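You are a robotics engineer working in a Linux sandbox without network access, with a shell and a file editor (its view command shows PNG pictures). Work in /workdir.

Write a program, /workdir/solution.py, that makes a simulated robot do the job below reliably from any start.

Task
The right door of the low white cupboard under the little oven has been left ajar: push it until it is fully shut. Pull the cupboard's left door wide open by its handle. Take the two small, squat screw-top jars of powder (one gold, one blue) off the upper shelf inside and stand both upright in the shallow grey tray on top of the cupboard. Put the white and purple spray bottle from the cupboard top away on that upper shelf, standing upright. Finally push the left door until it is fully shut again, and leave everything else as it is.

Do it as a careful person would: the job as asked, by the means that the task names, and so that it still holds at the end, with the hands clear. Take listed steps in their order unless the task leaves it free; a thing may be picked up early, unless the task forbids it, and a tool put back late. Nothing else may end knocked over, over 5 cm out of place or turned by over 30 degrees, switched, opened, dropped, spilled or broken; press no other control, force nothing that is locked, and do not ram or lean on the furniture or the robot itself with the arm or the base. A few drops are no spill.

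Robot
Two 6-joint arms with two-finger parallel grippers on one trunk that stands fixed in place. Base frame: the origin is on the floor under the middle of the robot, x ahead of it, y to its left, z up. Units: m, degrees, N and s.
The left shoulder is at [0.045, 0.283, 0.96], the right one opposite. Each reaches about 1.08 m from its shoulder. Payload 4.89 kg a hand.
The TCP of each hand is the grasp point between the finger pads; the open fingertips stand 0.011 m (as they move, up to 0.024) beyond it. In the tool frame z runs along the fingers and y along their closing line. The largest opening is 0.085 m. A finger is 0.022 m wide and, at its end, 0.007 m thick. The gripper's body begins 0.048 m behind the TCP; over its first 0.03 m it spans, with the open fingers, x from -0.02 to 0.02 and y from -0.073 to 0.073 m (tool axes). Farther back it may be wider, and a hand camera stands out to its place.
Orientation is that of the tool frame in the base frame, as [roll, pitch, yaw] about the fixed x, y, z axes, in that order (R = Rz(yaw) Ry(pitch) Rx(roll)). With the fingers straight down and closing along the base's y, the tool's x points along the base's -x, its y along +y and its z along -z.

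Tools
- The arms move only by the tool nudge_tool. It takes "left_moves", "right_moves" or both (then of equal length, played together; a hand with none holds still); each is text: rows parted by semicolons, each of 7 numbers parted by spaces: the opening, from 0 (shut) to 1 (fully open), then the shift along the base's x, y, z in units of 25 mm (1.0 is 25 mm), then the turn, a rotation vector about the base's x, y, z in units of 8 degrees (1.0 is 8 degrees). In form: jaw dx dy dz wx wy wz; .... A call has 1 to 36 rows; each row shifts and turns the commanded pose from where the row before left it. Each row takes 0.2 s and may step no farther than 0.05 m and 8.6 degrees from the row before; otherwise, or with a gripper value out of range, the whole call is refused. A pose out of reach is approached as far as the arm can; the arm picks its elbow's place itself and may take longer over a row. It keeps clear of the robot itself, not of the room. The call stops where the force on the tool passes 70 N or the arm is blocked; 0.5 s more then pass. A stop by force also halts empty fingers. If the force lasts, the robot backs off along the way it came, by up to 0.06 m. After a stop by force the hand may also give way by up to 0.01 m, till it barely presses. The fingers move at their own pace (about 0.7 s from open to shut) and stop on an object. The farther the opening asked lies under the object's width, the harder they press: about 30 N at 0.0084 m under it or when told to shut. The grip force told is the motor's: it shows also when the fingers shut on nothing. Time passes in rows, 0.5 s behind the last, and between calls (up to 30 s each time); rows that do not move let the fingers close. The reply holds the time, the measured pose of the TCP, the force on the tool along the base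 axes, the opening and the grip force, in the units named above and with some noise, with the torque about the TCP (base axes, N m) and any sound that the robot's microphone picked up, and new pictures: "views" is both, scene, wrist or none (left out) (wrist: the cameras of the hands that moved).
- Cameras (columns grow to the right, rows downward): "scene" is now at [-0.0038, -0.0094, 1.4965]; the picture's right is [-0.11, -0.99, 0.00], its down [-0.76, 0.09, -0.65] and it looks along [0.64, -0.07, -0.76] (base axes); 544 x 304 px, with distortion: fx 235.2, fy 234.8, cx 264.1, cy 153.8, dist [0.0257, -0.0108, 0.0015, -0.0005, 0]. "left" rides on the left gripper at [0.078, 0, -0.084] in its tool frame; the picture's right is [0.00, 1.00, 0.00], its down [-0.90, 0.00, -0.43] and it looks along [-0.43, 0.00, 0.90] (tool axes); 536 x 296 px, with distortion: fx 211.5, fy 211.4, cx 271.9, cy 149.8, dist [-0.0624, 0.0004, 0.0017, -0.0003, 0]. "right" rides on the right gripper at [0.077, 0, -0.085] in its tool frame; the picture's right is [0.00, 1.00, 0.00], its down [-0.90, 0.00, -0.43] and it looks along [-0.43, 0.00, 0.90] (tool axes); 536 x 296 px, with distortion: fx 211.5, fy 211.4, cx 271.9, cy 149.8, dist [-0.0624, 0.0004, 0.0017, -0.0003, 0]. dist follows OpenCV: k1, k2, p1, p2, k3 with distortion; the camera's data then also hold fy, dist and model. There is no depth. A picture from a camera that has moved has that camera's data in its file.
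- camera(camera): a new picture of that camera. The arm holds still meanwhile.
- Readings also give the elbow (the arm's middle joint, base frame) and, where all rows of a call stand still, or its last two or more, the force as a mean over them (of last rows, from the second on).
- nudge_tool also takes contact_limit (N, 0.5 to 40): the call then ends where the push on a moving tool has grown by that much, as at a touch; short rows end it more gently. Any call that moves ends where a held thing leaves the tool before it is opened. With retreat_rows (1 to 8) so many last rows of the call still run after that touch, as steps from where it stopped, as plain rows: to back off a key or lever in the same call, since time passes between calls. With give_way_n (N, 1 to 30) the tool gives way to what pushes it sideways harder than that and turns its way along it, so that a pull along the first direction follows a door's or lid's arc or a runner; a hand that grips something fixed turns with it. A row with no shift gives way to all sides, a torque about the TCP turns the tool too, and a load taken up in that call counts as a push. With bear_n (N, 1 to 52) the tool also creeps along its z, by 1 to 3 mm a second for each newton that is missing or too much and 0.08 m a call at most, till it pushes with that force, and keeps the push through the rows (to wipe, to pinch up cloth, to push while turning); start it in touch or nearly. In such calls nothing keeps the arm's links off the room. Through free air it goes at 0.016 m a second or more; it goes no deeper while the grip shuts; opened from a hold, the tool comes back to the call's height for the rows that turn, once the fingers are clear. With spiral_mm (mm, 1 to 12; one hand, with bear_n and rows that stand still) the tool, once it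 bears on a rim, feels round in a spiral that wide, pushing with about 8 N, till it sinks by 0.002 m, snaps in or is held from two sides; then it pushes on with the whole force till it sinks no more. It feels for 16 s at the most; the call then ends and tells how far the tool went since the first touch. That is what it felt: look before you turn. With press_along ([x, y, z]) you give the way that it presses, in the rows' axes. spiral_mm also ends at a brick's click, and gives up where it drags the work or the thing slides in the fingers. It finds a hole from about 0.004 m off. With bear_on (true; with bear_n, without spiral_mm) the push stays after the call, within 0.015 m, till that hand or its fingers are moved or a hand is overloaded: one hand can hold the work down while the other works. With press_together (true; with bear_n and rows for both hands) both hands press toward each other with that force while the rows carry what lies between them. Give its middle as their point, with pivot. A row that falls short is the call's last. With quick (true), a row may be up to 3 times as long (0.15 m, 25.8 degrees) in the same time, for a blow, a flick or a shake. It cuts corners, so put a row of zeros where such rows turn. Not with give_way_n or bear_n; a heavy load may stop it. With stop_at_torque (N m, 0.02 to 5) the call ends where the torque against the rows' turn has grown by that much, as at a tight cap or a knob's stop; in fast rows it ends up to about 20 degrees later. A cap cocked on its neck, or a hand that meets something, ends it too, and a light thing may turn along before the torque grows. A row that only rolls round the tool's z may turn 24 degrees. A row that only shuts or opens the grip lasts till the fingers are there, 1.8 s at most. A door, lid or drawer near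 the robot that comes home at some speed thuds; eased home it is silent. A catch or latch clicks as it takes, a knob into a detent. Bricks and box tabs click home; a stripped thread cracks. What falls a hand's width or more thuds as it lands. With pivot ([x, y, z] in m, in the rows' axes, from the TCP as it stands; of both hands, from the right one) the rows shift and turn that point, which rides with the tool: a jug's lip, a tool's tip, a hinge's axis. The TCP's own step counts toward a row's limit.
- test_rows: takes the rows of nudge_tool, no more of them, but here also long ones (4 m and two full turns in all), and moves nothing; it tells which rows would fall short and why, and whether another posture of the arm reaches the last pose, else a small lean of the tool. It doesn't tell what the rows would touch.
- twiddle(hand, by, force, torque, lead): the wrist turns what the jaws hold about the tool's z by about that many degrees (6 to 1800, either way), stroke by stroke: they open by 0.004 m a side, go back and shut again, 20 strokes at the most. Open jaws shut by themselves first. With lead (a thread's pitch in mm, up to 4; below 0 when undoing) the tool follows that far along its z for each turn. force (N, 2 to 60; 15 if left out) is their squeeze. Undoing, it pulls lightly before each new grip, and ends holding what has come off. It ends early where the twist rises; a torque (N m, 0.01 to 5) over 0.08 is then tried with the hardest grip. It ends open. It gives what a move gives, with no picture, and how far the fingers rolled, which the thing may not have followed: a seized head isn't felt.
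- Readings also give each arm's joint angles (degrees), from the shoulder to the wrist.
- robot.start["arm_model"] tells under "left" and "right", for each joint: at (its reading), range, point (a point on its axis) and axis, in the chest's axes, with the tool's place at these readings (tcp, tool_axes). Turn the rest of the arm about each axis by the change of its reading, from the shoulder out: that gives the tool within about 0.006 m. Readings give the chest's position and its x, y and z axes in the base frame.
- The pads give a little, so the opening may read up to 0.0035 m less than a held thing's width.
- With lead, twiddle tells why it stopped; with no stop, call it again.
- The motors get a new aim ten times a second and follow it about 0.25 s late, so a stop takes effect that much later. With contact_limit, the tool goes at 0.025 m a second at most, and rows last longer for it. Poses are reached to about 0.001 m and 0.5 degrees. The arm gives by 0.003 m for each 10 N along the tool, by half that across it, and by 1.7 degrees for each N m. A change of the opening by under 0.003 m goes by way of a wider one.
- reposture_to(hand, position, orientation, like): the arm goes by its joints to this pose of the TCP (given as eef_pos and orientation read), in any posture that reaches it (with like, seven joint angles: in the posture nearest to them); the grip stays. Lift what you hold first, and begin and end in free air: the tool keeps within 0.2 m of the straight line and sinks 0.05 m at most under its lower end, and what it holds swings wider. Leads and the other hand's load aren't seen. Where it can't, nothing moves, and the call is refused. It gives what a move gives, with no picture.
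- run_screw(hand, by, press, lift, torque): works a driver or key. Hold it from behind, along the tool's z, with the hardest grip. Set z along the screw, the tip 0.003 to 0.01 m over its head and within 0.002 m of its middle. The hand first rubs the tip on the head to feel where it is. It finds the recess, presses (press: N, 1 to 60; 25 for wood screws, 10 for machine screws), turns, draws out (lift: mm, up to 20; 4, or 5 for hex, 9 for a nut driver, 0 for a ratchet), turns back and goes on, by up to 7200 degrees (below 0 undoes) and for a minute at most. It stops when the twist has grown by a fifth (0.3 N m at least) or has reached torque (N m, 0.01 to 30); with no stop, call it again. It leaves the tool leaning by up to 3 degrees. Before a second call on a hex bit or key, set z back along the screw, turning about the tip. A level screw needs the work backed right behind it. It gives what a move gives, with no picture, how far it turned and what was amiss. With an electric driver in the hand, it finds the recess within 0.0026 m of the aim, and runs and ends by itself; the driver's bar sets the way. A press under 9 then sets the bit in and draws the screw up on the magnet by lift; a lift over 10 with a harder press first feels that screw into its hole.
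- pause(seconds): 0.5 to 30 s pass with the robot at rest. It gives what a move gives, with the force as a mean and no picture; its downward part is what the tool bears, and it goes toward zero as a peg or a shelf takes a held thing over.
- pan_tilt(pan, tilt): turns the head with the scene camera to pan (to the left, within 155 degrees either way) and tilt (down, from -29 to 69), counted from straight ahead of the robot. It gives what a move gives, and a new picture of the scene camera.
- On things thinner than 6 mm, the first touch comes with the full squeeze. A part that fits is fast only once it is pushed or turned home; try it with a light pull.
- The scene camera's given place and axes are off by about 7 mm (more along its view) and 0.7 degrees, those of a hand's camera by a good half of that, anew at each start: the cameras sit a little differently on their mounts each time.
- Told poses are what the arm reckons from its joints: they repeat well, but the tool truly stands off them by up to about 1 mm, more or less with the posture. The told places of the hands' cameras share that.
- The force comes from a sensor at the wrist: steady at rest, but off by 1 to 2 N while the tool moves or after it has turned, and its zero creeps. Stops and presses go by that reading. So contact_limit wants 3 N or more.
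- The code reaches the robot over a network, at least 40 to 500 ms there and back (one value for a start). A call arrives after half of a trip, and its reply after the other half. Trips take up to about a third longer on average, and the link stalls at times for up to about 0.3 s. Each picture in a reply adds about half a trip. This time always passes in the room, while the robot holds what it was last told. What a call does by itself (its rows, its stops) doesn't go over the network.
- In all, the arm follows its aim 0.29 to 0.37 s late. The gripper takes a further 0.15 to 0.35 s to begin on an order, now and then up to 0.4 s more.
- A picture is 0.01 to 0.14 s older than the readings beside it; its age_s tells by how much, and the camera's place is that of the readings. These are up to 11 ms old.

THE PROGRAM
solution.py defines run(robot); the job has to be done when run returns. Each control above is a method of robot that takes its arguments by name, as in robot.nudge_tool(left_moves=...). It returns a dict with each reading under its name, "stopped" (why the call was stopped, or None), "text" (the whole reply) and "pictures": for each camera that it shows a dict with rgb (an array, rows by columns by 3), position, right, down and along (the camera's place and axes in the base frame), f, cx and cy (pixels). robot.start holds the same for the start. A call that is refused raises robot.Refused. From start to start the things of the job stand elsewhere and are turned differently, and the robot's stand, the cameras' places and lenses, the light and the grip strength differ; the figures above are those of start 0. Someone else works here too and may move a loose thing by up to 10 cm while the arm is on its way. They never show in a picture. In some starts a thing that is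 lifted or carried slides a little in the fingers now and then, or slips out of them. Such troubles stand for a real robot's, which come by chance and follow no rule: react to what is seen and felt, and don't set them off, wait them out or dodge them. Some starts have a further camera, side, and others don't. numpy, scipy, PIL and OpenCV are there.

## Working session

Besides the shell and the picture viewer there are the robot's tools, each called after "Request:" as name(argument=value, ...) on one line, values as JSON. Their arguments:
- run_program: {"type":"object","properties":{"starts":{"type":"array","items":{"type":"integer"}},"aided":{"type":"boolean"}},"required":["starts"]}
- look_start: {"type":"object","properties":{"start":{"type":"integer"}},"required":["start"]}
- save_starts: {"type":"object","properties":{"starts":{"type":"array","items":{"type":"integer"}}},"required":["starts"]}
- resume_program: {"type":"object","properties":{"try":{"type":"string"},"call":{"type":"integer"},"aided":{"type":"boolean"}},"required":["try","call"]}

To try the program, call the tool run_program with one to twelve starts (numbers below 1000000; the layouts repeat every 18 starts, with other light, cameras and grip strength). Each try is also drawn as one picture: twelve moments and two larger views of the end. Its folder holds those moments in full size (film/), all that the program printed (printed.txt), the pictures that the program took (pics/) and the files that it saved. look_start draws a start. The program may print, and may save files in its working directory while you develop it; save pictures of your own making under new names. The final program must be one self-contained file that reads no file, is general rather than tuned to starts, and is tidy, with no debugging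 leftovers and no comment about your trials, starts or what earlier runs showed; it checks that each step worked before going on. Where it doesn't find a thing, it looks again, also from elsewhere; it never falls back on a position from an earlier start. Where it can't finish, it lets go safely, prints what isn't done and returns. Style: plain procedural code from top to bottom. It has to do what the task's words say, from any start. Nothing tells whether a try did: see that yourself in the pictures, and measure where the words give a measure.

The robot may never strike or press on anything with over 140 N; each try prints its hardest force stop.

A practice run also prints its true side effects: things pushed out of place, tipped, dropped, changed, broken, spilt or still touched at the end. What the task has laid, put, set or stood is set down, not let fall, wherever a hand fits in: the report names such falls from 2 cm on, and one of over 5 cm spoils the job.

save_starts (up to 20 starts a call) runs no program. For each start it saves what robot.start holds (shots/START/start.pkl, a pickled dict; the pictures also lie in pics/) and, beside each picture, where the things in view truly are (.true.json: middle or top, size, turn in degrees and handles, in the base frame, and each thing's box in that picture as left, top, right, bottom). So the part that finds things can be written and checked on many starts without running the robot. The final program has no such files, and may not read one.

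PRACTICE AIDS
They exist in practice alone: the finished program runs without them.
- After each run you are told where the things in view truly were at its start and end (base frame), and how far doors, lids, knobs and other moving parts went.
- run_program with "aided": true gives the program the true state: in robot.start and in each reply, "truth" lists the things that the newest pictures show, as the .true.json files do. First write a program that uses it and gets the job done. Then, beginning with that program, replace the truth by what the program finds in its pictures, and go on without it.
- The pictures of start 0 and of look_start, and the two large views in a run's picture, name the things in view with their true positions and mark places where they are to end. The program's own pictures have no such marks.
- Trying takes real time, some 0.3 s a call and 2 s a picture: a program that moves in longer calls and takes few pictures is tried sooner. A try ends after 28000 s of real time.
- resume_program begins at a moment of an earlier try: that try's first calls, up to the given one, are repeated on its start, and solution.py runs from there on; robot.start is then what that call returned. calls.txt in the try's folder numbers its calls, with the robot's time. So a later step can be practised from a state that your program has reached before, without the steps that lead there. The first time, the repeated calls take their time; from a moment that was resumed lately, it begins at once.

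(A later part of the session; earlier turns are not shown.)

```bash
cd /workdir && cat src/e_things.py src/f_job.py
```

```text
# ---------------------------------------------------------------- taking and setting down

def item_axes(item):
    """Axes of a jar or bottle: z from its foot to its top; x points down where it lies."""
    if item["axis"][2] > 0.5:
        return np.eye(3)
    return np.stack([-UP, np.cross(item["axis"], -UP), item["axis"]], -1)


def item_box(item):
    radius, height = KINDS[item["kind"]]["radius"], KINDS[item["kind"]]["height"]
    foot, axis = item["foot"], item["axis"]
    if axis[2] > 0.5:
        return box((-radius, radius, -radius, radius, foot[2], foot[2] + height), foot, rounding=radius)
    return box((0, height, -radius, radius, foot[2] - radius, foot[2] + radius), foot, np.arctan2(axis[1], axis[0]))


def note_loose_things(world):
    """Put the tray, the jars and the bottle among the things to keep clear of, as they were last seen."""
    things = {name: thing for name, thing in world["things"].items() if not name.startswith("loose")}
    x, y = TRAY_LENGTH / 2, TRAY_WIDTH / 2
    for i, rim in enumerate([(-x, x, y - 0.004, y), (-x, x, -y, 0.004 - y), (x - 0.004, x, -y, y), (-x, 0.004 - x, -y, y)]):
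        things[f"loose rim {i}"] = box(rim + (TOP_Z, TOP_Z + TRAY_HEIGHT), world["tray"], world["tray"][2])
    world["things"] = {**things, **{f"loose {id(item)}": item_box(item) for item in world["items"]}}


def load_balls(grip):
    """Balls, in the tool's frame, that cover a held thing."""
    radius, height = KINDS[grip["kind"]]["radius"], KINDS[grip["kind"]]["height"]
    up = hand_axes(0.0, grip["pitch"], grip["flip"])[2]
    return [(*(up * (z - grip["hold"]) + grip["short"] * UP), radius + 0.003)
            for z in np.linspace(0.018, height - 0.018, int(height / 0.03) + 1)]


def rate_moves(world, grip, places, axes, checks):
    """Postures and a score for runs of tool poses. A check is (which poses, opening, load, allowed touches)."""
    q = joints_for(world, grip["hand"], places, axes[..., None, :, :] + np.zeros(places.shape + (3,)), grip["branch"])
    gap = np.where(reachable(q), 0.035, -1.0)
    for which, width, load, touch in checks:
        kept = gap > 0
        gap[kept] = np.minimum(gap[kept], clearance(world, grip["hand"], q[kept][:, which], width, load, touch).min(1))
    score = 0.4 * gap + np.minimum(gap, 0.012) + 0.04 * np.minimum(joint_room(q).min(-1), 0.25)
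    return q, np.where(gap > 0.002, score, -1.0)


def rate_picks(world, grip, item):
    """Ways to take a thing: postures before it, at it and with it lifted, for each heading of the hand."""
    frame = item_axes(item)
    yaws = np.arange(-180, 180, 6) * DEG if item["axis"][2] > 0.5 else np.arange(-18, 19, 6) * DEG
    axes = frame @ hand_axes(yaws, grip["pitch"], grip["flip"])
    at = item["foot"] + grip["hold"] * item["axis"] - grip["short"] * axes[:, None, :, 2]
    places = at - np.array([APPROACH, APPROACH / 2, 0, 0])[:, None] * axes[:, None, :, 2] + np.outer([0, 0, 0, LIFT], UP)
    name = f"loose {id(item)}"
    touch = [("tip", "top"), ("tip", "shelf"), ("tip", name), ("finger", name), ("palm", name), ("load", name)]
    checks = [([0, 1, 2], grip["jaws"], (), touch), ([3], HELD_JAWS, load_balls(grip), touch)]
    return rate_moves(world, grip, places, axes, checks)


def rate_puts(world, grip, spots):
    """Ways to set a thing down: postures over, at and back from each spot, for each heading of the hand."""
    axes = hand_axes(np.arange(-120, 121, 6) * DEG, grip["pitch"], grip["flip"])
    offsets = np.outer([LIFT, 0, 0.015, 0.03], UP) - np.array([0, 0, APPROACH / 2, APPROACH])[:, None] * axes[:, None, :, 2]
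    places = spots[:, None, None, :3] + grip["hold"] * UP - grip["short"] * axes[:, None, :, 2] + offsets
    checks = [([1, 2, 3], RELEASE_JAWS, (), [("tip", "top"), ("tip", "shelf")]), ([0], HELD_JAWS, load_balls(grip), ())]
    q, score = rate_moves(world, grip, places, axes, checks)
    return q, np.where(score > 0, score + spots[:, None, 3], -1.0)


def leave_room(world, hand, spots, puts, score):
    """Rate each spot for a jar also by the best way that it leaves for setting down another."""
    weights, radii, parts = body_balls(RELEASE_JAWS)
    low = np.isin(parts, ["tip", "finger", "palm"])
    centres = shoulder(world, hand) + weights[low] @ link_axes(world, hand, puts[score > 0][:, 1])
    others, second = spots[np.nonzero(score > 0)[0], :3], []
    for spot in spots[:, :3]:
        gap = (box_distance(centres, item_box({"kind": "jar", "foot": spot, "axis": UP})) - radii[low]).min(1)
        gap = np.minimum(gap, norm(others - spot) - 2 * KINDS["jar"]["radius"])
        second.append((score[score > 0] + 1.2 * np.minimum(gap - 0.018, 0))[gap > 0.005].max(initial=0))
    return np.where(score > 0, (score + np.array(second)[:, None]) / 2, -1.0)


def plan_grip(world, item, spots, more=False, short=0.0):
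    """Choose a hand and a grip, so far short of a thing's middle, that take it and set it down at one of the spots."""
    kind = KINDS[item["kind"]]
    plans = []
    for hand in SIDE:
        for branch, flip, pitch in combinations([1, -1], [1, -1], kind["pitches"]):
            if item["kind"] == "bottle" and flip > 0 and pitch > 26:
                continue  # the camera would meet the spray button
            grip = {"kind": item["kind"], "hand": hand, "branch": branch, "flip": flip, "pitch": pitch * DEG,
                    "jaws": 0.075, "short": short, "hold": kind["hold"] + short * (item["kind"] == "bottle") / 2}
            picks, pick_score = rate_picks(world, grip, item)
            if pick_score.max() < 0:
                continue
            puts, put_score = rate_puts(world, grip, spots)
            put_score = (leave_room(world, hand, spots, puts, put_score) if more else put_score).ravel()
            change = abs(picks[:, None, 3] - puts[..., 0, :].reshape(-1, 6))
            score = (pick_score[:, None] + put_score - 0.002 * change[..., 4:].sum(-1) + 0.005 * flip
                     - 0.0002 * abs(pitch - kind["best pitch"]) - (change[..., 5] > np.pi) * item["axis"][2])
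            pick, put = np.unravel_index(np.argmax(score), score.shape)
            if score[pick, put] > -0.5:
                plans.append({**grip, "pick": picks[pick], "put": puts.reshape(-1, 4, 6)[put], "score": score[pick, put]})
    return max(plans, key=lambda plan: plan["score"], default=None)


def tray_spots(world):
    """Places for a jar in the tray, as (x, y, z, liking)."""
    local = combinations(np.linspace(-0.056, 0.056, 11), [-0.016, 0, 0.016], [0])
    room = np.minimum(TRAY_LENGTH / 2 - abs(local[:, 0]), TRAY_WIDTH / 2 - abs(local[:, 1]))
    x, y, yaw = world["tray"]
    return free_spots(world, local @ turn_z(yaw).T + [x, y, TOP_Z + TRAY_FLOOR], 0.7 * np.minimum(room, 0.05))


def shelf_spots(world):
    """Places for the bottle on the shelf, well behind the door."""
    places = combinations([0.075, 0.1, 0.125], np.linspace(0.1, 0.34, 5), [SHELF_Z])
    return free_spots(world, places, 0.3 * np.minimum(places[:, 0], 0.11))


def free_spots(world, places, liking):
    apart = np.min([norm(places - item["foot"]) for item in world["items"]] + [np.full(len(places), 0.07)], 0)
    return np.c_[places, liking + 0.3 * apart][apart > 0.048]


def aside_spots(world, grip):
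    """Places on the cupboard top where the bottle is out of the way of an arm at the tray."""
    places = combinations(np.linspace(0.06, 0.3, 7), np.linspace(0.09, 0.41, 9), [TOP_Z])
    weights, radii, _ = body_balls(FULL_OPENING)
    centres = shoulder(world, grip["hand"]) + weights @ link_axes(world, grip["hand"], grip["put"])
    gap = np.array([(box_distance(centres, item_box({"kind": "bottle", "foot": place, "axis": UP})) - radii).min()
                    for place in places])
    usable = (tray_distance(world, places) > 0.04) & (gap > 0.03)
    return free_spots(world, places[usable], 0.2 * np.minimum(gap[usable], 0.13))


def near_spots(world):
    """Free places on the cupboard top, the nearer to its front and middle the better."""
    places = combinations(np.linspace(0.06, 0.24, 7), np.linspace(0.09, 0.41, 9), [TOP_Z])
    places = places[tray_distance(world, places) > 0.04]
    return free_spots(world, places, 0.1 - 0.2 * abs(places[:, 0] - 0.1) - 0.05 * abs(places[:, 1] - 0.25))


def tray_distance(world, places):
    """How far places lie outside the tray's rim, seen from above; below 0 they are inside."""
    limits = (-TRAY_LENGTH / 2, TRAY_LENGTH / 2, -TRAY_WIDTH / 2, TRAY_WIDTH / 2, 0.6, 2)
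    return box_distance(places, box(limits, world["tray"], world["tray"][2]))


def holding(world, hand):
    return 0.02 < opening(world, hand) < 0.052


def check_hold(world, hand):
    if not holding(world, hand):
        raise Failed("the hand holds nothing")


def take(world, item, grip):
    """Grasp a thing and lift it, after seeing from close by that it is still in its place."""
    hand = grip["hand"]
    trace("take", item["kind"], hand, grip["branch"], grip["flip"], grip["pitch"] / DEG, grip["short"], grip["score"])
    park(world, OTHER[hand])
    set_jaws(world, hand, grip["jaws"])
    travel(world, hand, grip["pick"][0])
    seen = spot_again(world, look(world, hand), item, 0.01)
    world["items"] = [other for other in world["items"] if other is not item]
    if seen is None:
        raise Failed(f"the {item['kind']} is no longer where it was")
    places, axes = tool_pose(world, hand, grip["pick"])
    off, across = seen["foot"] - item["foot"], axes[2, :, 1]
    places += (off + across * dot(off, across)) / 2
    if follow(world, hand, places[1:3], axes[1:3], 0.3, contact_limit=5):
        follow(world, hand, places[:1], axes[:1], 0.3)
        raise Failed(f"the hand met something before the {item['kind']}")
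    set_jaws(world, hand, 0)
    world["load"][hand], world["grip"] = load_balls(grip), grip
    check_hold(world, hand)
    note_loose_things(world)
    peek(world, hand)
    shift_tool(world, hand, LIFT * UP, 0.2)
    check_hold(world, hand)
    peek(world, hand)


def hover(world, spots, more):
    """Carry the held thing over the best of the spots; give the postures for setting it down there."""
    grip = world["grip"]
    hand = grip["hand"]
    puts, score = rate_puts(world, grip, spots)
    score = leave_room(world, hand, spots, puts, score) if more else score
    change = abs(puts[..., 0, :] - joints(world, hand))
    score = score - 0.002 * change[..., 4:].sum(-1) - (change[..., 5] > np.pi)
    if score.max(initial=-1) < -0.5:
        raise Failed(f"there is no room to set the {grip['kind']} down")
    postures = puts.reshape(-1, 4, 6)[np.argmax(score)]
    carry(world, hand, postures[0])
    check_hold(world, hand)
    return postures


def hover_over_tray(world, more):
    """Carry the held jar over the tray, following the tray wherever the hand's camera shows it."""
    hand = world["grip"]["hand"]
    for _ in range(4):
        postures = hover(world, tray_spots(world), more)
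        tray = spot_tray(world, [look(world, hand)])
        if tray is not None and same_tray(tray, world["tray"]):
            return postures
        place, axes = tool_pose(world, hand, postures[0])
        backs = place + combinations([0.06, 0.1, 0.14], [0.03, 0.08, 0.13]) @ [-unit(axes[:, 2] * [1, 1, 0]), UP]
        q = joints_for(world, hand, backs, axes, world["grip"]["branch"])
        gap = np.minimum(clearance(world, hand, q, HELD_JAWS, world["load"][hand]), joint_room(q))
        carry(world, hand, q[np.argmax(np.minimum(gap, 0.02) + 0.01 * norm(backs - place))])
        tray = spot_tray(world, [head_look(world), look(world, hand)])
        if tray is not None:
            world["tray"] = tray
            note_loose_things(world)
    raise Failed("the tray is not to be seen under the hand")


def set_down(world, postures):
    """Lower the held thing until it stands, let go, draw back and see that it has stayed upright."""
    grip = world["grip"]
    hand = grip["hand"]
    peek(world, hand)
    places, axes = tool_pose(world, hand, postures)
    if not follow(world, hand, [places[1] + 0.012 * UP], axes[1], 0.1, contact_limit=4):
        follow(world, hand, [places[1] - 0.006 * UP], axes[1], 0.025, contact_limit=3.5)
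    trace("landed", pose(world, hand)[0] - places[1], force(world, hand), bool(world["reply"]["stopped"]))
    set_jaws(world, hand, RELEASE_JAWS)
    world["load"][hand], world["grip"] = (), None
    follow(world, hand, places[2:], axes[2:], 0.25)
    item = {"kind": grip["kind"], "foot": places[1] - grip["hold"] * UP + grip["short"] * axes[1, :, 2], "axis": UP}
    seen = spot_again(world, look(world, hand), item, 0.015)
    world["items"].append(item)
    note_loose_things(world)
    if seen is None:
        world["items"].pop()
        raise Failed(f"the {item['kind']} does not stand where it was set down")



# ---------------------------------------------------------------- the job

def shut_door(world, door):
    """Push a door shut, feel that it is home and see that it stays so."""
    if world["angle"][door] > 0 and not push_door(world, door):
        raise Failed(f"the {door} door is not home yet")
    view = overview(world)
    if world["angle"][door] > 0:
        raise Failed(f"the {door} door has come open again")
    fit_stand(world, view)


def open_left_door(world):
    take_stock(world, jars=0)
    if world["angle"]["left"] < WIDE_OPEN:
        for goal in (94, 90, 87, 84, 81):
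            if swing := plan_swing(world, "left", goal * DEG, True):
                break
        else:
            raise Failed("no hand can pull the left door")
        pull_door(world, "left", swing)
        overview(world)
    if world["angle"]["left"] < WIDE_OPEN:
        raise Failed("the left door is not wide open yet")


def jars_to_move(world):
    return [item for item in world["items"] if item["kind"] == "jar"
            and (item["axis"][2] < 0.5 or tray_distance(world, item["foot"]) > -0.018)]


def the_bottle(world):
    return next(item for item in world["items"] if item["kind"] == "bottle")


def stand_jars_in_tray(world):
    for _ in range(8):
        take_stock(world)
        jars, bottle = jars_to_move(world), the_bottle(world)
        if not jars:
            return
        jar, more = min(jars, key=lambda item: item["foot"][1]), len(jars) > 1
        grip = plan_grip(world, jar, tray_spots(world), more)
        cleared = {**world, "items": [item for item in world["items"] if item is not bottle]}
        note_loose_things(cleared)
        better = plan_grip(cleared, jar, tray_spots(cleared), more)
        if better and (grip is None or grip["score"] < better["score"] - 0.012):
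            spots = aside_spots(cleared, better)
            if aside := plan_grip(world, bottle, spots):
                take(world, bottle, aside)
                set_down(world, hover(world, spots, False))
                continue
        if grip is None:
            raise Failed("no hand can take the jar to the tray")
        take(world, jar, grip)
        set_down(world, hover_over_tray(world, more))
    raise Failed("the jars do not stay in the tray")


def stow_bottle(world):
    for _ in range(5):
        take_stock(world)
        bottle = the_bottle(world)
        if bottle["axis"][2] > 0.5 and abs(bottle["foot"][2] - SHELF_Z) < 0.01 and bottle["foot"][0] > 0.05:
            return
        spots = shelf_spots(world)
        grip = plan_grip(world, bottle, spots)
        for short in np.arange(0, 0.032, 0.002):
            if grip is None:
                spots = near_spots(world)
                grip = plan_grip(world, bottle, spots, short=short)
        if grip is None:
            raise Failed("no hand can take the bottle")
        take(world, bottle, grip)
        set_down(world, hover(world, spots, False))
    raise Failed("the bottle does not stay on the shelf")


def let_go(world):
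    """Empty the hands after trouble: what is still held is set down on a free spot."""
    world["reply"] = world["robot"].pause(seconds=1)
    if world["grip"]:
        hand = world["grip"]["hand"]
        if holding(world, hand):
            set_down(world, hover(world, np.vstack([near_spots(world), shelf_spots(world)]), False))
        else:
            world["load"][hand], world["grip"] = (), None
            set_jaws(world, hand, RELEASE_JAWS)
            peek(world, hand)
    if world["rest"]:
        overview(world)


def attempt(world, step, *arguments):
    """Do a step, starting it afresh after trouble; tell whether it is done."""
    for _ in range(6):
        try:
            step(world, *arguments)
            return True
        except (Failed, world["robot"].Refused) as trouble:
            print("Trouble:", trouble)
        try:
            let_go(world)
        except (Failed, world["robot"].Refused) as trouble:
            print("Trouble:", trouble)
    return False


def run(robot):
    world = {"robot": robot, "reply": robot.start, "rng": np.random.default_rng(0), "stand": np.zeros(3), "views": [],
             "mount": {camera: np.zeros(6) for camera in MOUNT_PLAY}, "rest": {}, "angle": {}, "items": [], "grip": None,
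             "load": dict.fromkeys(SIDE, ()), "jaw": dict.fromkeys(SIDE, FULL_OPENING),
             "things": {name: box(limits) for name, limits in FURNITURE.items()}}
    world["things"]["loose stuff"] = box((0.02, 0.45, 0.05, 0.45, TOP_Z, TOP_Z + KINDS["bottle"]["height"]))
    steps = [("find the cupboard", find_cupboard), ("shut the right door", shut_door, "right"),
             ("open the left door", open_left_door), ("stand both jars in the tray", stand_jars_in_tray),
             ("put the bottle on the shelf", stow_bottle), ("shut the left door", shut_door, "left")]
    for index, (_, step, *arguments) in enumerate(steps):
        if not attempt(world, step, *arguments):
            print("Not done:", "; ".join(name for name, *_ in steps[index:]))
            return
    print("Done.")
```

```bash
cd /workdir && cat src/b_motion.py src/c_pictures.py
```

```text
def arm_balls(world, hand):
    """Centres and radii of the balls that cover an arm as it stands."""
    weights, radii, _ = body_balls(opening(world, hand), world["load"][hand])
    return shoulder(world, hand) + weights @ link_axes(world, hand, joints(world, hand)), radii


def clearance(world, hand, q, width, load=(), touch=(), things=None):
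    """Least gap of each posture to the room and the robot, but for the (part, thing) pairs in touch."""
    weights, radii, parts = body_balls(width, load)
    stand = world["stand"]
    things = dict(world["things"] if things is None else things)
    things.update({name: box(limits, stand, stand[2]) for name, limits in TRUNK.items()})
    other, other_radii = arm_balls(world, OTHER[hand])
    other = np.vstack([other[other_radii > 0.01]] + [shoulder(world, h) - UP * z for h in SIDE for z in (0, 0.1)])
    other_radii = np.r_[other_radii[other_radii > 0.01] + 0.03, [0.09] * 4]
    arm = np.isin(parts, ["upper", "fore"])
    inner, outer = np.nonzero(arm[:, None] & ~arm & ((parts[:, None] == "upper") | (parts != "wrist")) & (radii > 0.01))
    flat = q.reshape(-1, 6)
    gaps = np.full(len(flat), -1.0)
    usable = np.nonzero(joint_room(flat) > -2.5 * DEG)[0]
    for first in range(0, len(usable), 400):
        rows = usable[first:first + 400]
        centres = (shoulder(world, hand) + weights @ link_axes(world, hand, flat[rows])).astype(np.float32)
        gap = (norm(centres[:, inner] - centres[:, outer]) - radii[inner] - radii[outer]).min(1) + 0.02
        ends = centres[:, ~arm]
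        apart = np.sqrt(np.maximum(dot(ends, ends)[..., None] - 2 * ends @ other.T + dot(other, other), 0))
        gap = np.minimum(gap, (apart - radii[~arm, None] - other_radii).min((1, 2)))
        limbs = norm(centres[:, arm, None] - other[:-4]) - radii[arm, None] - other_radii[:-4]
        gap = np.minimum(gap, limbs.min((1, 2)))
        for name, thing in things.items():
            counted = np.ones(len(parts), bool)
            for part, touched in touch:
                counted &= (parts != part) | (touched != name)
            gap = np.minimum(gap, (box_distance(centres, thing.astype(np.float32)) - radii)[:, counted].min(1))
        gaps[rows] = gap
    return gaps.reshape(q.shape[:-1])


def reachable(q):
    """Whether each run of postures (along the last axis but one) is within limits and free of jumps."""
    return (joint_room(q).min(-1) > 0) & (abs(np.diff(q, axis=-2)).max((-1, -2), initial=0) < 50 * DEG)


# ---------------------------------------------------------------- readings and moves

def joints(world, hand):
    return np.delete(world["reply"][hand + "_joint angles"], 2) * DEG


def opening(world, hand):
    return float(np.clip(world["reply"][hand + "_gripper_width"], 0, FULL_OPENING))


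def force(world, hand):
    return turn_z(world["stand"][2]) @ world["reply"][hand + "_ft_force"]


def pose(world, hand):
    x, y, yaw = world["stand"]
    axes = Rotation.from_euler("xyz", world["reply"][hand + "_orientation"], degrees=True).as_matrix()
    return turn_z(yaw) @ world["reply"][hand + "_eef_pos"] + [x, y, 0], turn_z(yaw) @ axes


def send_rows(world, hand, steps, **options):
    """Play rows of (shift, rotation vector) in the room's axes; tell why the call stopped, or None."""
    to_base = turn_z(-world["stand"][2])
    jaw = world["jaw"][hand] / FULL_OPENING
    rows = [np.r_[jaw, to_base @ step[:3] / 0.025, to_base @ step[3:] / (8 * DEG)] for step in steps]
    text = "; ".join(" ".join(f"{value:.4f}" for value in row) for row in rows)
    world["reply"] = world["robot"].nudge_tool(**{hand + "_moves": text}, **options)
    return world["reply"]["stopped"]


def set_jaws(world, hand, width):
    if width != world["jaw"][hand] or width > opening(world, hand) + 0.003:
        world["jaw"][hand] = width
        send_rows(world, hand, np.zeros((4, 6)))


def follow(world, hand, places, axes, pace=1.0, origin=None, **options):
    """Take the tool through the poses, easing in and out; tell why it stopped early, or None.

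    The steps count from origin, or else from the pose that the tool is measured at.
    """
    here, here_axes = origin or pose(world, hand)
    places = np.vstack([here, places])
    turns = Rotation.from_matrix(np.concatenate([[here_axes], np.broadcast_to(axes, (len(places) - 1, 3, 3))]))
    q = joints_for(world, hand, places, turns.as_matrix(), np.sign(joints(world, hand)[4]))
    effort = np.max([norm(np.diff(places, axis=0)) / 0.045, (turns[1:] * turns[:-1].inv()).magnitude() / (8 * DEG),
                     abs(wrap(np.diff(q, axis=0))).max(1) / (9 * DEG)], 0) / pace
    marks = np.r_[0, np.cumsum(effort + 1e-6)]
    between = Slerp(marks, turns)
    cuts = np.linspace(0, marks[-1], int(marks[-1] / 32) + 2)
    for begin, end in zip(cuts, cuts[1:]):
        count = int(np.ceil(end - begin)) + 3
        ramp = np.minimum(np.minimum(np.arange(1, count + 1), np.arange(count, 0, -1)), 4)
        at = np.minimum(begin + (end - begin) * np.r_[0, np.cumsum(ramp)] / ramp.sum(), marks[-1])
        shifts = np.diff([np.interp(at, marks, column) for column in places.T]).T
        rolls = (between(at[1:]) * between(at[:-1]).inv()).as_rotvec()
        stopped = send_rows(world, hand, np.hstack([shifts, rolls]), **options)
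        if stopped:
            return stopped
    return None


def shift_tool(world, hand, shift, pace=0.4, **options):
    place, axes = pose(world, hand)
    return follow(world, hand, line(place, place + shift), axes, pace, **options)


# ---------------------------------------------------------------- finding a way

def line(a, b, step=0.015):
    return np.linspace(a, b, int(norm(b - a) / step) + 2)


def find_way(start, goal, low, high, gaps_of, rng):
    """A short way between two states, by two random trees; it keeps a wide berth but near its ends."""
    end_gaps = np.r_[gaps_of(start[None]), gaps_of(goal[None])] - 0.002
    for berth in (0.04, 0.025, 0.012):
        def free_part(a, b):
            states = line(a, b)
            wanted = np.minimum(berth, (end_gaps + berth * 4 * norm(states[:, None] - [start, goal])).min(1))
            blocked = np.nonzero(gaps_of(states) < wanted)[0]
            return (states[max(blocked[0] - 2, 0)], False) if len(blocked) else (b, True)

        if free_part(start, goal)[1]:
            return line(start, goal)
        trees, way = ([[start]], [[goal]]), None
        for attempt in range(700):
            aim = rng.uniform(low, high)
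            aim += rng.uniform() * ((start, goal)[attempt % 2] - aim)
            for tree in trees[::-1] if attempt % 2 else trees:
                branch = tree[np.argmin(norm(np.array([b[-1] for b in tree]) - aim))]
                aim, joined = free_part(branch[-1], aim)
                tree.append(branch + [aim])
            if joined:
                way = trees[0][-1] + trees[1][-1][-2::-1]
                break
        if way is None:
            continue
        way = np.vstack([line(a, b)[:-1] for a, b in zip(way, way[1:])] + [goal])
        for _ in range(120):
            i, j = np.sort(np.clip(rng.integers(-8, len(way) + 8, 2), 0, len(way) - 1))
            if j - i > 2 and free_part(way[i], way[j])[1]:
                way = np.vstack([way[:i], line(way[i], way[j]), way[j + 1:]])
        return way
    raise Failed("the arm finds no free way")


def flip_wrist(world, hand, goal):
    """Bend the wrist over to its other side, in free air on the way to a posture."""
    start, rng = joints(world, hand), world["rng"]
    options = start + rng.uniform(0, 1, (600, 1)) * (goal - start) + rng.normal(0, 0.4, (600, 6)) * rng.uniform(0, 1, (600, 1))
    options = np.repeat(options[:, None], 2, 1)
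    options[..., 4] = np.sign([start[4], goal[4]]) * 20 * DEG
    gap = clearance(world, hand, options, opening(world, hand)).min(1)
    detour = norm(options[:, 0] - start) + norm(options[:, 1] - goal)
    before, after = options[np.argmax(np.minimum(gap, 0.08) - 0.01 * detour - (joint_room(options).min(1) < 0.05))]
    travel(world, hand, before)
    place, axes = tool_pose({"stand": np.zeros(3)}, hand, after)
    world["reply"] = world["robot"].reposture_to(
        hand=hand, position=place.tolist(), like=np.insert(after / DEG, 2, 0).tolist(),
        orientation=Rotation.from_matrix(axes).as_euler("xyz", degrees=True).tolist())
    if abs(joints(world, hand) - after).max() > 6 * DEG:
        raise Failed(f"the {hand} wrist did not bend over")


def go_along(world, hand, postures):
    stopped = follow(world, hand, *tool_pose(world, hand, postures[1:]), 0.6 if world["load"][hand] else 1.0)
    if stopped or abs(joints(world, hand) - postures[-1]).max() > 10 * DEG:
        raise Failed(f"the {hand} arm did not arrive ({stopped})")


def travel(world, hand, goal):
    """Take an arm to a posture, round whatever is in the way."""
    if abs(joints(world, hand) - goal).max() < 0.5 * DEG:
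        return
    if goal[4] * joints(world, hand)[4] < 0:
        flip_wrist(world, hand, goal)
    scale = np.array([0.8, 0.8, 0.6, 0.3, 0.25, 0.1])
    low, high = JOINT_LOW.copy(), JOINT_HIGH.copy()
    (low if goal[4] > 0 else high)[4] = np.sign(goal[4]) * LEAST_WRIST_BEND

    def gaps_of(states):
        return clearance(world, hand, states / scale, opening(world, hand), world["load"][hand])

    way = find_way(joints(world, hand) * scale, goal * scale, low * scale, high * scale, gaps_of, world["rng"])
    go_along(world, hand, way / scale)


def carry(world, hand, goal):
    """Take a held thing to a posture, turning it only about the vertical."""
    start = joints(world, hand)
    (here, here_axes), (there, there_axes) = tool_pose(world, hand, start), tool_pose(world, hand, goal)
    lever = 0.25

    def postures(states):
        return joints_for(world, hand, states[:, :3], turn_z(states[:, 3] / lever) @ there_axes, np.sign(start[4]))

    def gaps_of(states):
        q = postures(states)
        jumps = np.r_[False, abs(np.diff(q, axis=0)).max(1, initial=0) > 25 * DEG]
        return np.where(jumps, -1, clearance(world, hand, q, opening(world, hand), world["load"][hand]))

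    turn = Rotation.from_matrix(here_axes @ there_axes.T).as_rotvec()[2]
    way = find_way(np.r_[here, turn * lever], np.r_[there, 0], np.array([-0.5, -0.4, 0.45, -2 * lever]),
                   np.array([0.4, 0.8, 1.3, 2 * lever]), gaps_of, world["rng"])
    go_along(world, hand, postures(way))


def park(world, hand):
    """Raise an arm out of the other's way and out of the head's view of the cupboard."""
    if hand not in world["rest"]:
        options = RAISED + combinations(np.arange(-60, 31, 10), [0, -15]) * DEG @ [[1, 0, 0, 0, 0, 0], [0, 1, 0, 1, 0, 0]]
        weights, radii, _ = body_balls(FULL_OPENING)
        marks = combinations([-0.3, 0, 0.2, 0.4], [-0.3, 0, 0.15, 0.3, 0.45], [0.45, 0.9])
        sight = np.linspace(np.r_[world["stand"][:2], HEAD_Z], marks, 20)
        centres = shoulder(world, hand) + weights @ link_axes(world, hand, options)
        aside = (norm(centres[:, :, None, None] - sight) - radii[:, None, None]).min((1, 2))
        gap = clearance(world, hand, options, FULL_OPENING)
        score = np.clip(aside, 0, 0.06).mean(1) + 10 * np.minimum(gap, 0.05) - 0.002 * norm(options - RAISED)
        world["rest"][hand] = options[np.argmax(score - (joint_room(options) < 0))]
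    travel(world, hand, world["rest"][hand])



# ---------------------------------------------------------------- pictures

def make_view(world, camera, picture):
    """A picture with its colours evened out, the ray of each pixel, and the pixels that no arm covers."""
    lens = np.array([[picture["f"], 0, picture["cx"]], [0, picture.get("fy", picture["f"]), picture["cy"]], [0, 0, 1]])
    view = {"camera": camera, "lens": lens, "dist": np.array(picture.get("dist", np.zeros(5)), float),
            "place": np.array(picture["position"]), "axes": np.stack([picture[k] for k in ("right", "down", "along")], 1)}
    rgb = cv2.GaussianBlur(np.asarray(picture["rgb"], np.float32), (0, 0), 0.6) + 1
    pixels = np.indices(rgb.shape[:2], float)[::-1].transpose(1, 2, 0).reshape(-1, 1, 2)
    flat = cv2.undistortPointsIter(pixels, lens, view["dist"], None, None, (cv2.TERM_CRITERIA_COUNT, 20, 0))
    view["rays"] = unit(vec(flat[:, 0, 0], flat[:, 0, 1], 1)).reshape(rgb.shape).astype(np.float32)
    place, axes = camera_pose(world, view)
    covered = np.zeros(rgb.shape[:2], bool)
    for hand in SIDE:
        for centre, radius in zip(*arm_balls(world, hand)):
            centre, radius = (centre - place) @ axes, min(radius + 0.003, 0.065)
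            if norm(centre) > radius + 0.02:
                covered |= view["rays"] @ centre.astype(np.float32) > np.sqrt(dot(centre, centre) - radius ** 2)
    neutral = rgb[(rgb.max(2) < 1.45 * rgb.min(2)) & (rgb[..., 1] >= np.median(rgb[..., 1]))]
    view["rgb"], view["free"] = rgb / (np.median(neutral, 0) if len(neutral) else 160), ~covered
    return view


def look(world, camera):
    return make_view(world, camera, world["robot"].camera(camera=camera)["pictures"][camera])


def turn_head(world, pan, tilt):
    world["reply"] = world["robot"].pan_tilt(pan=float(np.clip(pan, -150, 150)), tilt=float(np.clip(tilt, -25, 68)))
    return make_view(world, "scene", world["reply"]["pictures"]["scene"])


def head_look(world, target=(0.0, 0.1, 0.6)):
    x, y, yaw = world["stand"]
    sight = (np.array(target) - [x, y, HEAD_Z]) @ turn_z(yaw)
    return turn_head(world, np.arctan2(sight[1], sight[0]) / DEG, np.arctan2(-sight[2], norm(sight[:2])) / DEG)


def camera_pose(world, view):
    """Place and axes (right, down, along) of the camera, allowing for how it sits on its mount."""
    (x, y, yaw), mount = world["stand"], world["mount"][view["camera"]]
    axes = turn_z(yaw) @ view["axes"]
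    return turn_z(yaw) @ view["place"] + [x, y, 0] + axes @ mount[:3], axes @ Rotation.from_rotvec(mount[3:]).as_matrix()


def project(world, view, points):
    """Pixels of points; those behind the camera or far off to a side come out at (-9, -9)."""
    place, axes = camera_pose(world, view)
    x, y, z = np.moveaxis((points - place) @ axes, -1, 0)
    ahead = x * x + y * y < 3.5 * z * abs(z)
    x, y = x / np.where(ahead, z, 1), y / np.where(ahead, z, 1)
    k1, k2, p1, p2, k3 = view["dist"]
    r = x * x + y * y
    spread = 1 + r * (k1 + r * (k2 + r * k3)) + 2 * (p1 * y + p2 * x)
    pixels = np.stack([x * spread + p2 * r, y * spread + p1 * r], -1) * view["lens"].diagonal()[:2] + view["lens"][:2, 2]
    return np.where(ahead[..., None], pixels, -9.0)


def sample(image, pixels):
    return ndimage.map_coordinates(image, [pixels[..., 1], pixels[..., 0]], order=0 if image.dtype == bool else 1)


def ray_depth(origin, rays, b):
    """How far along the rays a box begins; infinite where they miss it."""
    origin, rays = (origin - b[:3]) @ turn_z(b[6]), rays @ turn_z(b[6]) + 1e-12
    near, far = 0, np.inf
    for axis in range(3):
        middle, half = -origin[axis] / rays[..., axis], b[3 + axis] / abs(rays[..., axis])
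        near, far = np.maximum(near, middle - half), np.minimum(far, middle + half)
    return np.where(near < far, near, np.inf)


def in_sight(world, view, points, things=None):
    """Which points are in the picture with neither an arm nor a solid thing before them."""
    place = camera_pose(world, view)[0]
    rays, depth = unit(points - place), norm(points - place)
    seen = sample(view["free"], project(world, view, points))
    for name, thing in (world["things"] if things is None else things).items():
        if name not in AIRY:
            seen &= ray_depth(place, rays, thing) > depth - 0.012
    return seen


def across_edges(world, view, points, along):
    """Pixels of points on edges that run along the given way, and the picture's direction across them."""
    pixels = project(world, view, points)
    return pixels, unit(project(world, view, points + 0.001 * unit(along)) - pixels)[..., ::-1] * [1, -1]


def best_fit(score_of, candidates, steps, rounds=4):
    """The best of the candidates after a finer and finer search round the good ones, and its score."""
    around = combinations(*[(-step, 0, step) for step in steps])
    for finer in range(1, rounds + 1):
        good = candidates[np.argsort(-score_of(candidates))[:12]]
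        candidates = np.unique((good[:, None] + around / 2 ** finer).reshape(-1, len(steps)).round(6), axis=0)
    scores = score_of(candidates)
    return candidates[np.argmax(scores)], scores.max()


# ---------------------------------------------------------------- where the robot stands

def guess_stand(world, views):
    """The stand from which wood, dark and pale surfaces would lie as in the head's pictures, and how well they do."""
    step = 1.5 * DEG
    dips, turns = np.meshgrid(np.arange(10 * DEG, 68 * DEG, step), np.arange(240) * step, indexing="ij")
    rays = hand_axes(turns, dips, 1)[..., 2]
    ahead = np.cos(turns[0]) > 0
    base = {**world, "stand": np.zeros(3)}
    shown = np.zeros((3,) + dips.shape)
    for view in views:
        red, green, blue = view["rgb"].transpose(2, 0, 1)
        wood = (red > 1.3 * blue) & (green > 1.1 * blue)
        pixels = project(base, view, view["place"] + rays)
        free = sample(view["free"], pixels) & (ray_depth(view["place"], rays, box(TRUNK["beam"])) == np.inf)
        shown[:, free] = [sample(kind, pixels[free]) for kind in (wood, ~wood & (red < 0.45), ~wood & (red >= 0.45))]
    shown /= np.sqrt(shown.sum((1, 2), keepdims=True) + 100)
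    spectrum = np.conj(np.fft.rfft(shown / shown.sum()))
    kinds = np.array([kind for kind, _ in SURFACES])

    def matches(place):
        depths = np.array([ray_depth(np.r_[place, HEAD_Z], rays[:, ahead], box(limits)) for _, limits in SURFACES])
        expected = np.full(shown.shape, 0.3)
        expected[:, :, ahead] = kinds[depths.argmin(0)] == np.arange(3)[:, None, None]
        return np.fft.irfft((np.fft.rfft(expected) * spectrum).sum((0, 1)))

    place, score = best_fit(lambda places: np.array([matches(place).max() for place in places]),
                            combinations(np.arange(-1.3, -0.45, 0.08), np.arange(-0.4, 0.9, 0.08)), (0.08, 0.08), 2)
    yaw = wrap(np.argmax(matches(place)) * step)
    return np.r_[place - (turn_z(yaw) @ views[0]["place"])[:2], yaw], score


def find_edges(world, view, reach):
    """Points on the furniture's edges, where the picture shows them within reach pixels, and the way across."""
    place = camera_pose(world, view)[0]
    offsets = np.arange(-reach - 3, reach + 3.1, 0.25)
    found = []
    for start, end, paler, seen_from, doors in EDGES:
        if dot(place - start, seen_from) < 0 or any(view["angle"].get(door) != 0 for door in doors):
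            continue
        points = line(np.array(start), np.array(end), 0.02)
        points = points[in_sight(world, view, points, view["things"])]
        pixels, across = across_edges(world, view, points, np.subtract(end, start))
        spots = pixels[:, None, None] + (offsets[:, None] + 1j * np.arange(-2, 3))[..., None].view(float) @ np.stack(
            [across, across[:, ::-1] * [1, -1]], 1)[:, None]
        profile = sample(view["rgb"][..., 1:].mean(2), spots).mean(2)
        if any(paler):
            side = np.sign(dot(project(world, view, points + 0.002 * np.array(paler)) - pixels, across))
            strength = ndimage.gaussian_filter1d(profile, 2, order=1) * side[:, None] * 4
        else:
            strength = ndimage.gaussian_filter1d(profile, 3, order=2) * 24
        peak = np.argmax(strength * np.exp(-(offsets / reach) ** 2 / 2), 1)
        peak = np.argmax(strength * (abs(np.arange(len(offsets)) - peak[:, None]) <= 4), 1)
        good = (strength[np.arange(len(peak)), peak] > 0.025) & (abs(offsets[peak]) <= reach)
        good &= sample(view["free"], spots).all((1, 2))
        found.append(np.c_[points, pixels + offsets[peak, None] * across, across][good])
    return np.split(np.vstack(found), [3, 5], 1)


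def fit_stand(world, view, reaches=(4, 2)):
    """Add a picture to those from which the stand and the cameras' mounts are fitted; tell how many edge points fit."""
    def adopt(values):
        world["stand"] = values[:3]
        world["mount"] = {name: part * MOUNT_PLAY[name] for name, part in zip(MOUNT_PLAY, values[3:].reshape(-1, 6))}

    def misses(values):
        adopt(values)
        off = np.concatenate([dot(project(world, each, points) - pixels, across)
                              for each, (points, pixels, across) in zip(world["views"], edges)])
        return np.r_[values[3:], (values[:3] - first[:3]) / 0.1, 0.5 * off / (1 + (off / 0.7) ** 2) ** 0.35]

    world["views"].append({**view, "angle": dict(world["angle"]), "things": dict(world["things"])})
    first = values = np.concatenate([world["stand"]] + [world["mount"][name] / MOUNT_PLAY[name] for name in MOUNT_PLAY])
    for reach in reaches:
        edges = [find_edges(world, each, reach) for each in world["views"]]
        values = least_squares(misses, values, x_scale="jac").x
        adopt(values)
    points, pixels, across = edges[-1]
    return np.sum(abs(dot(project(world, view, points) - pixels, across)) < 1)
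```

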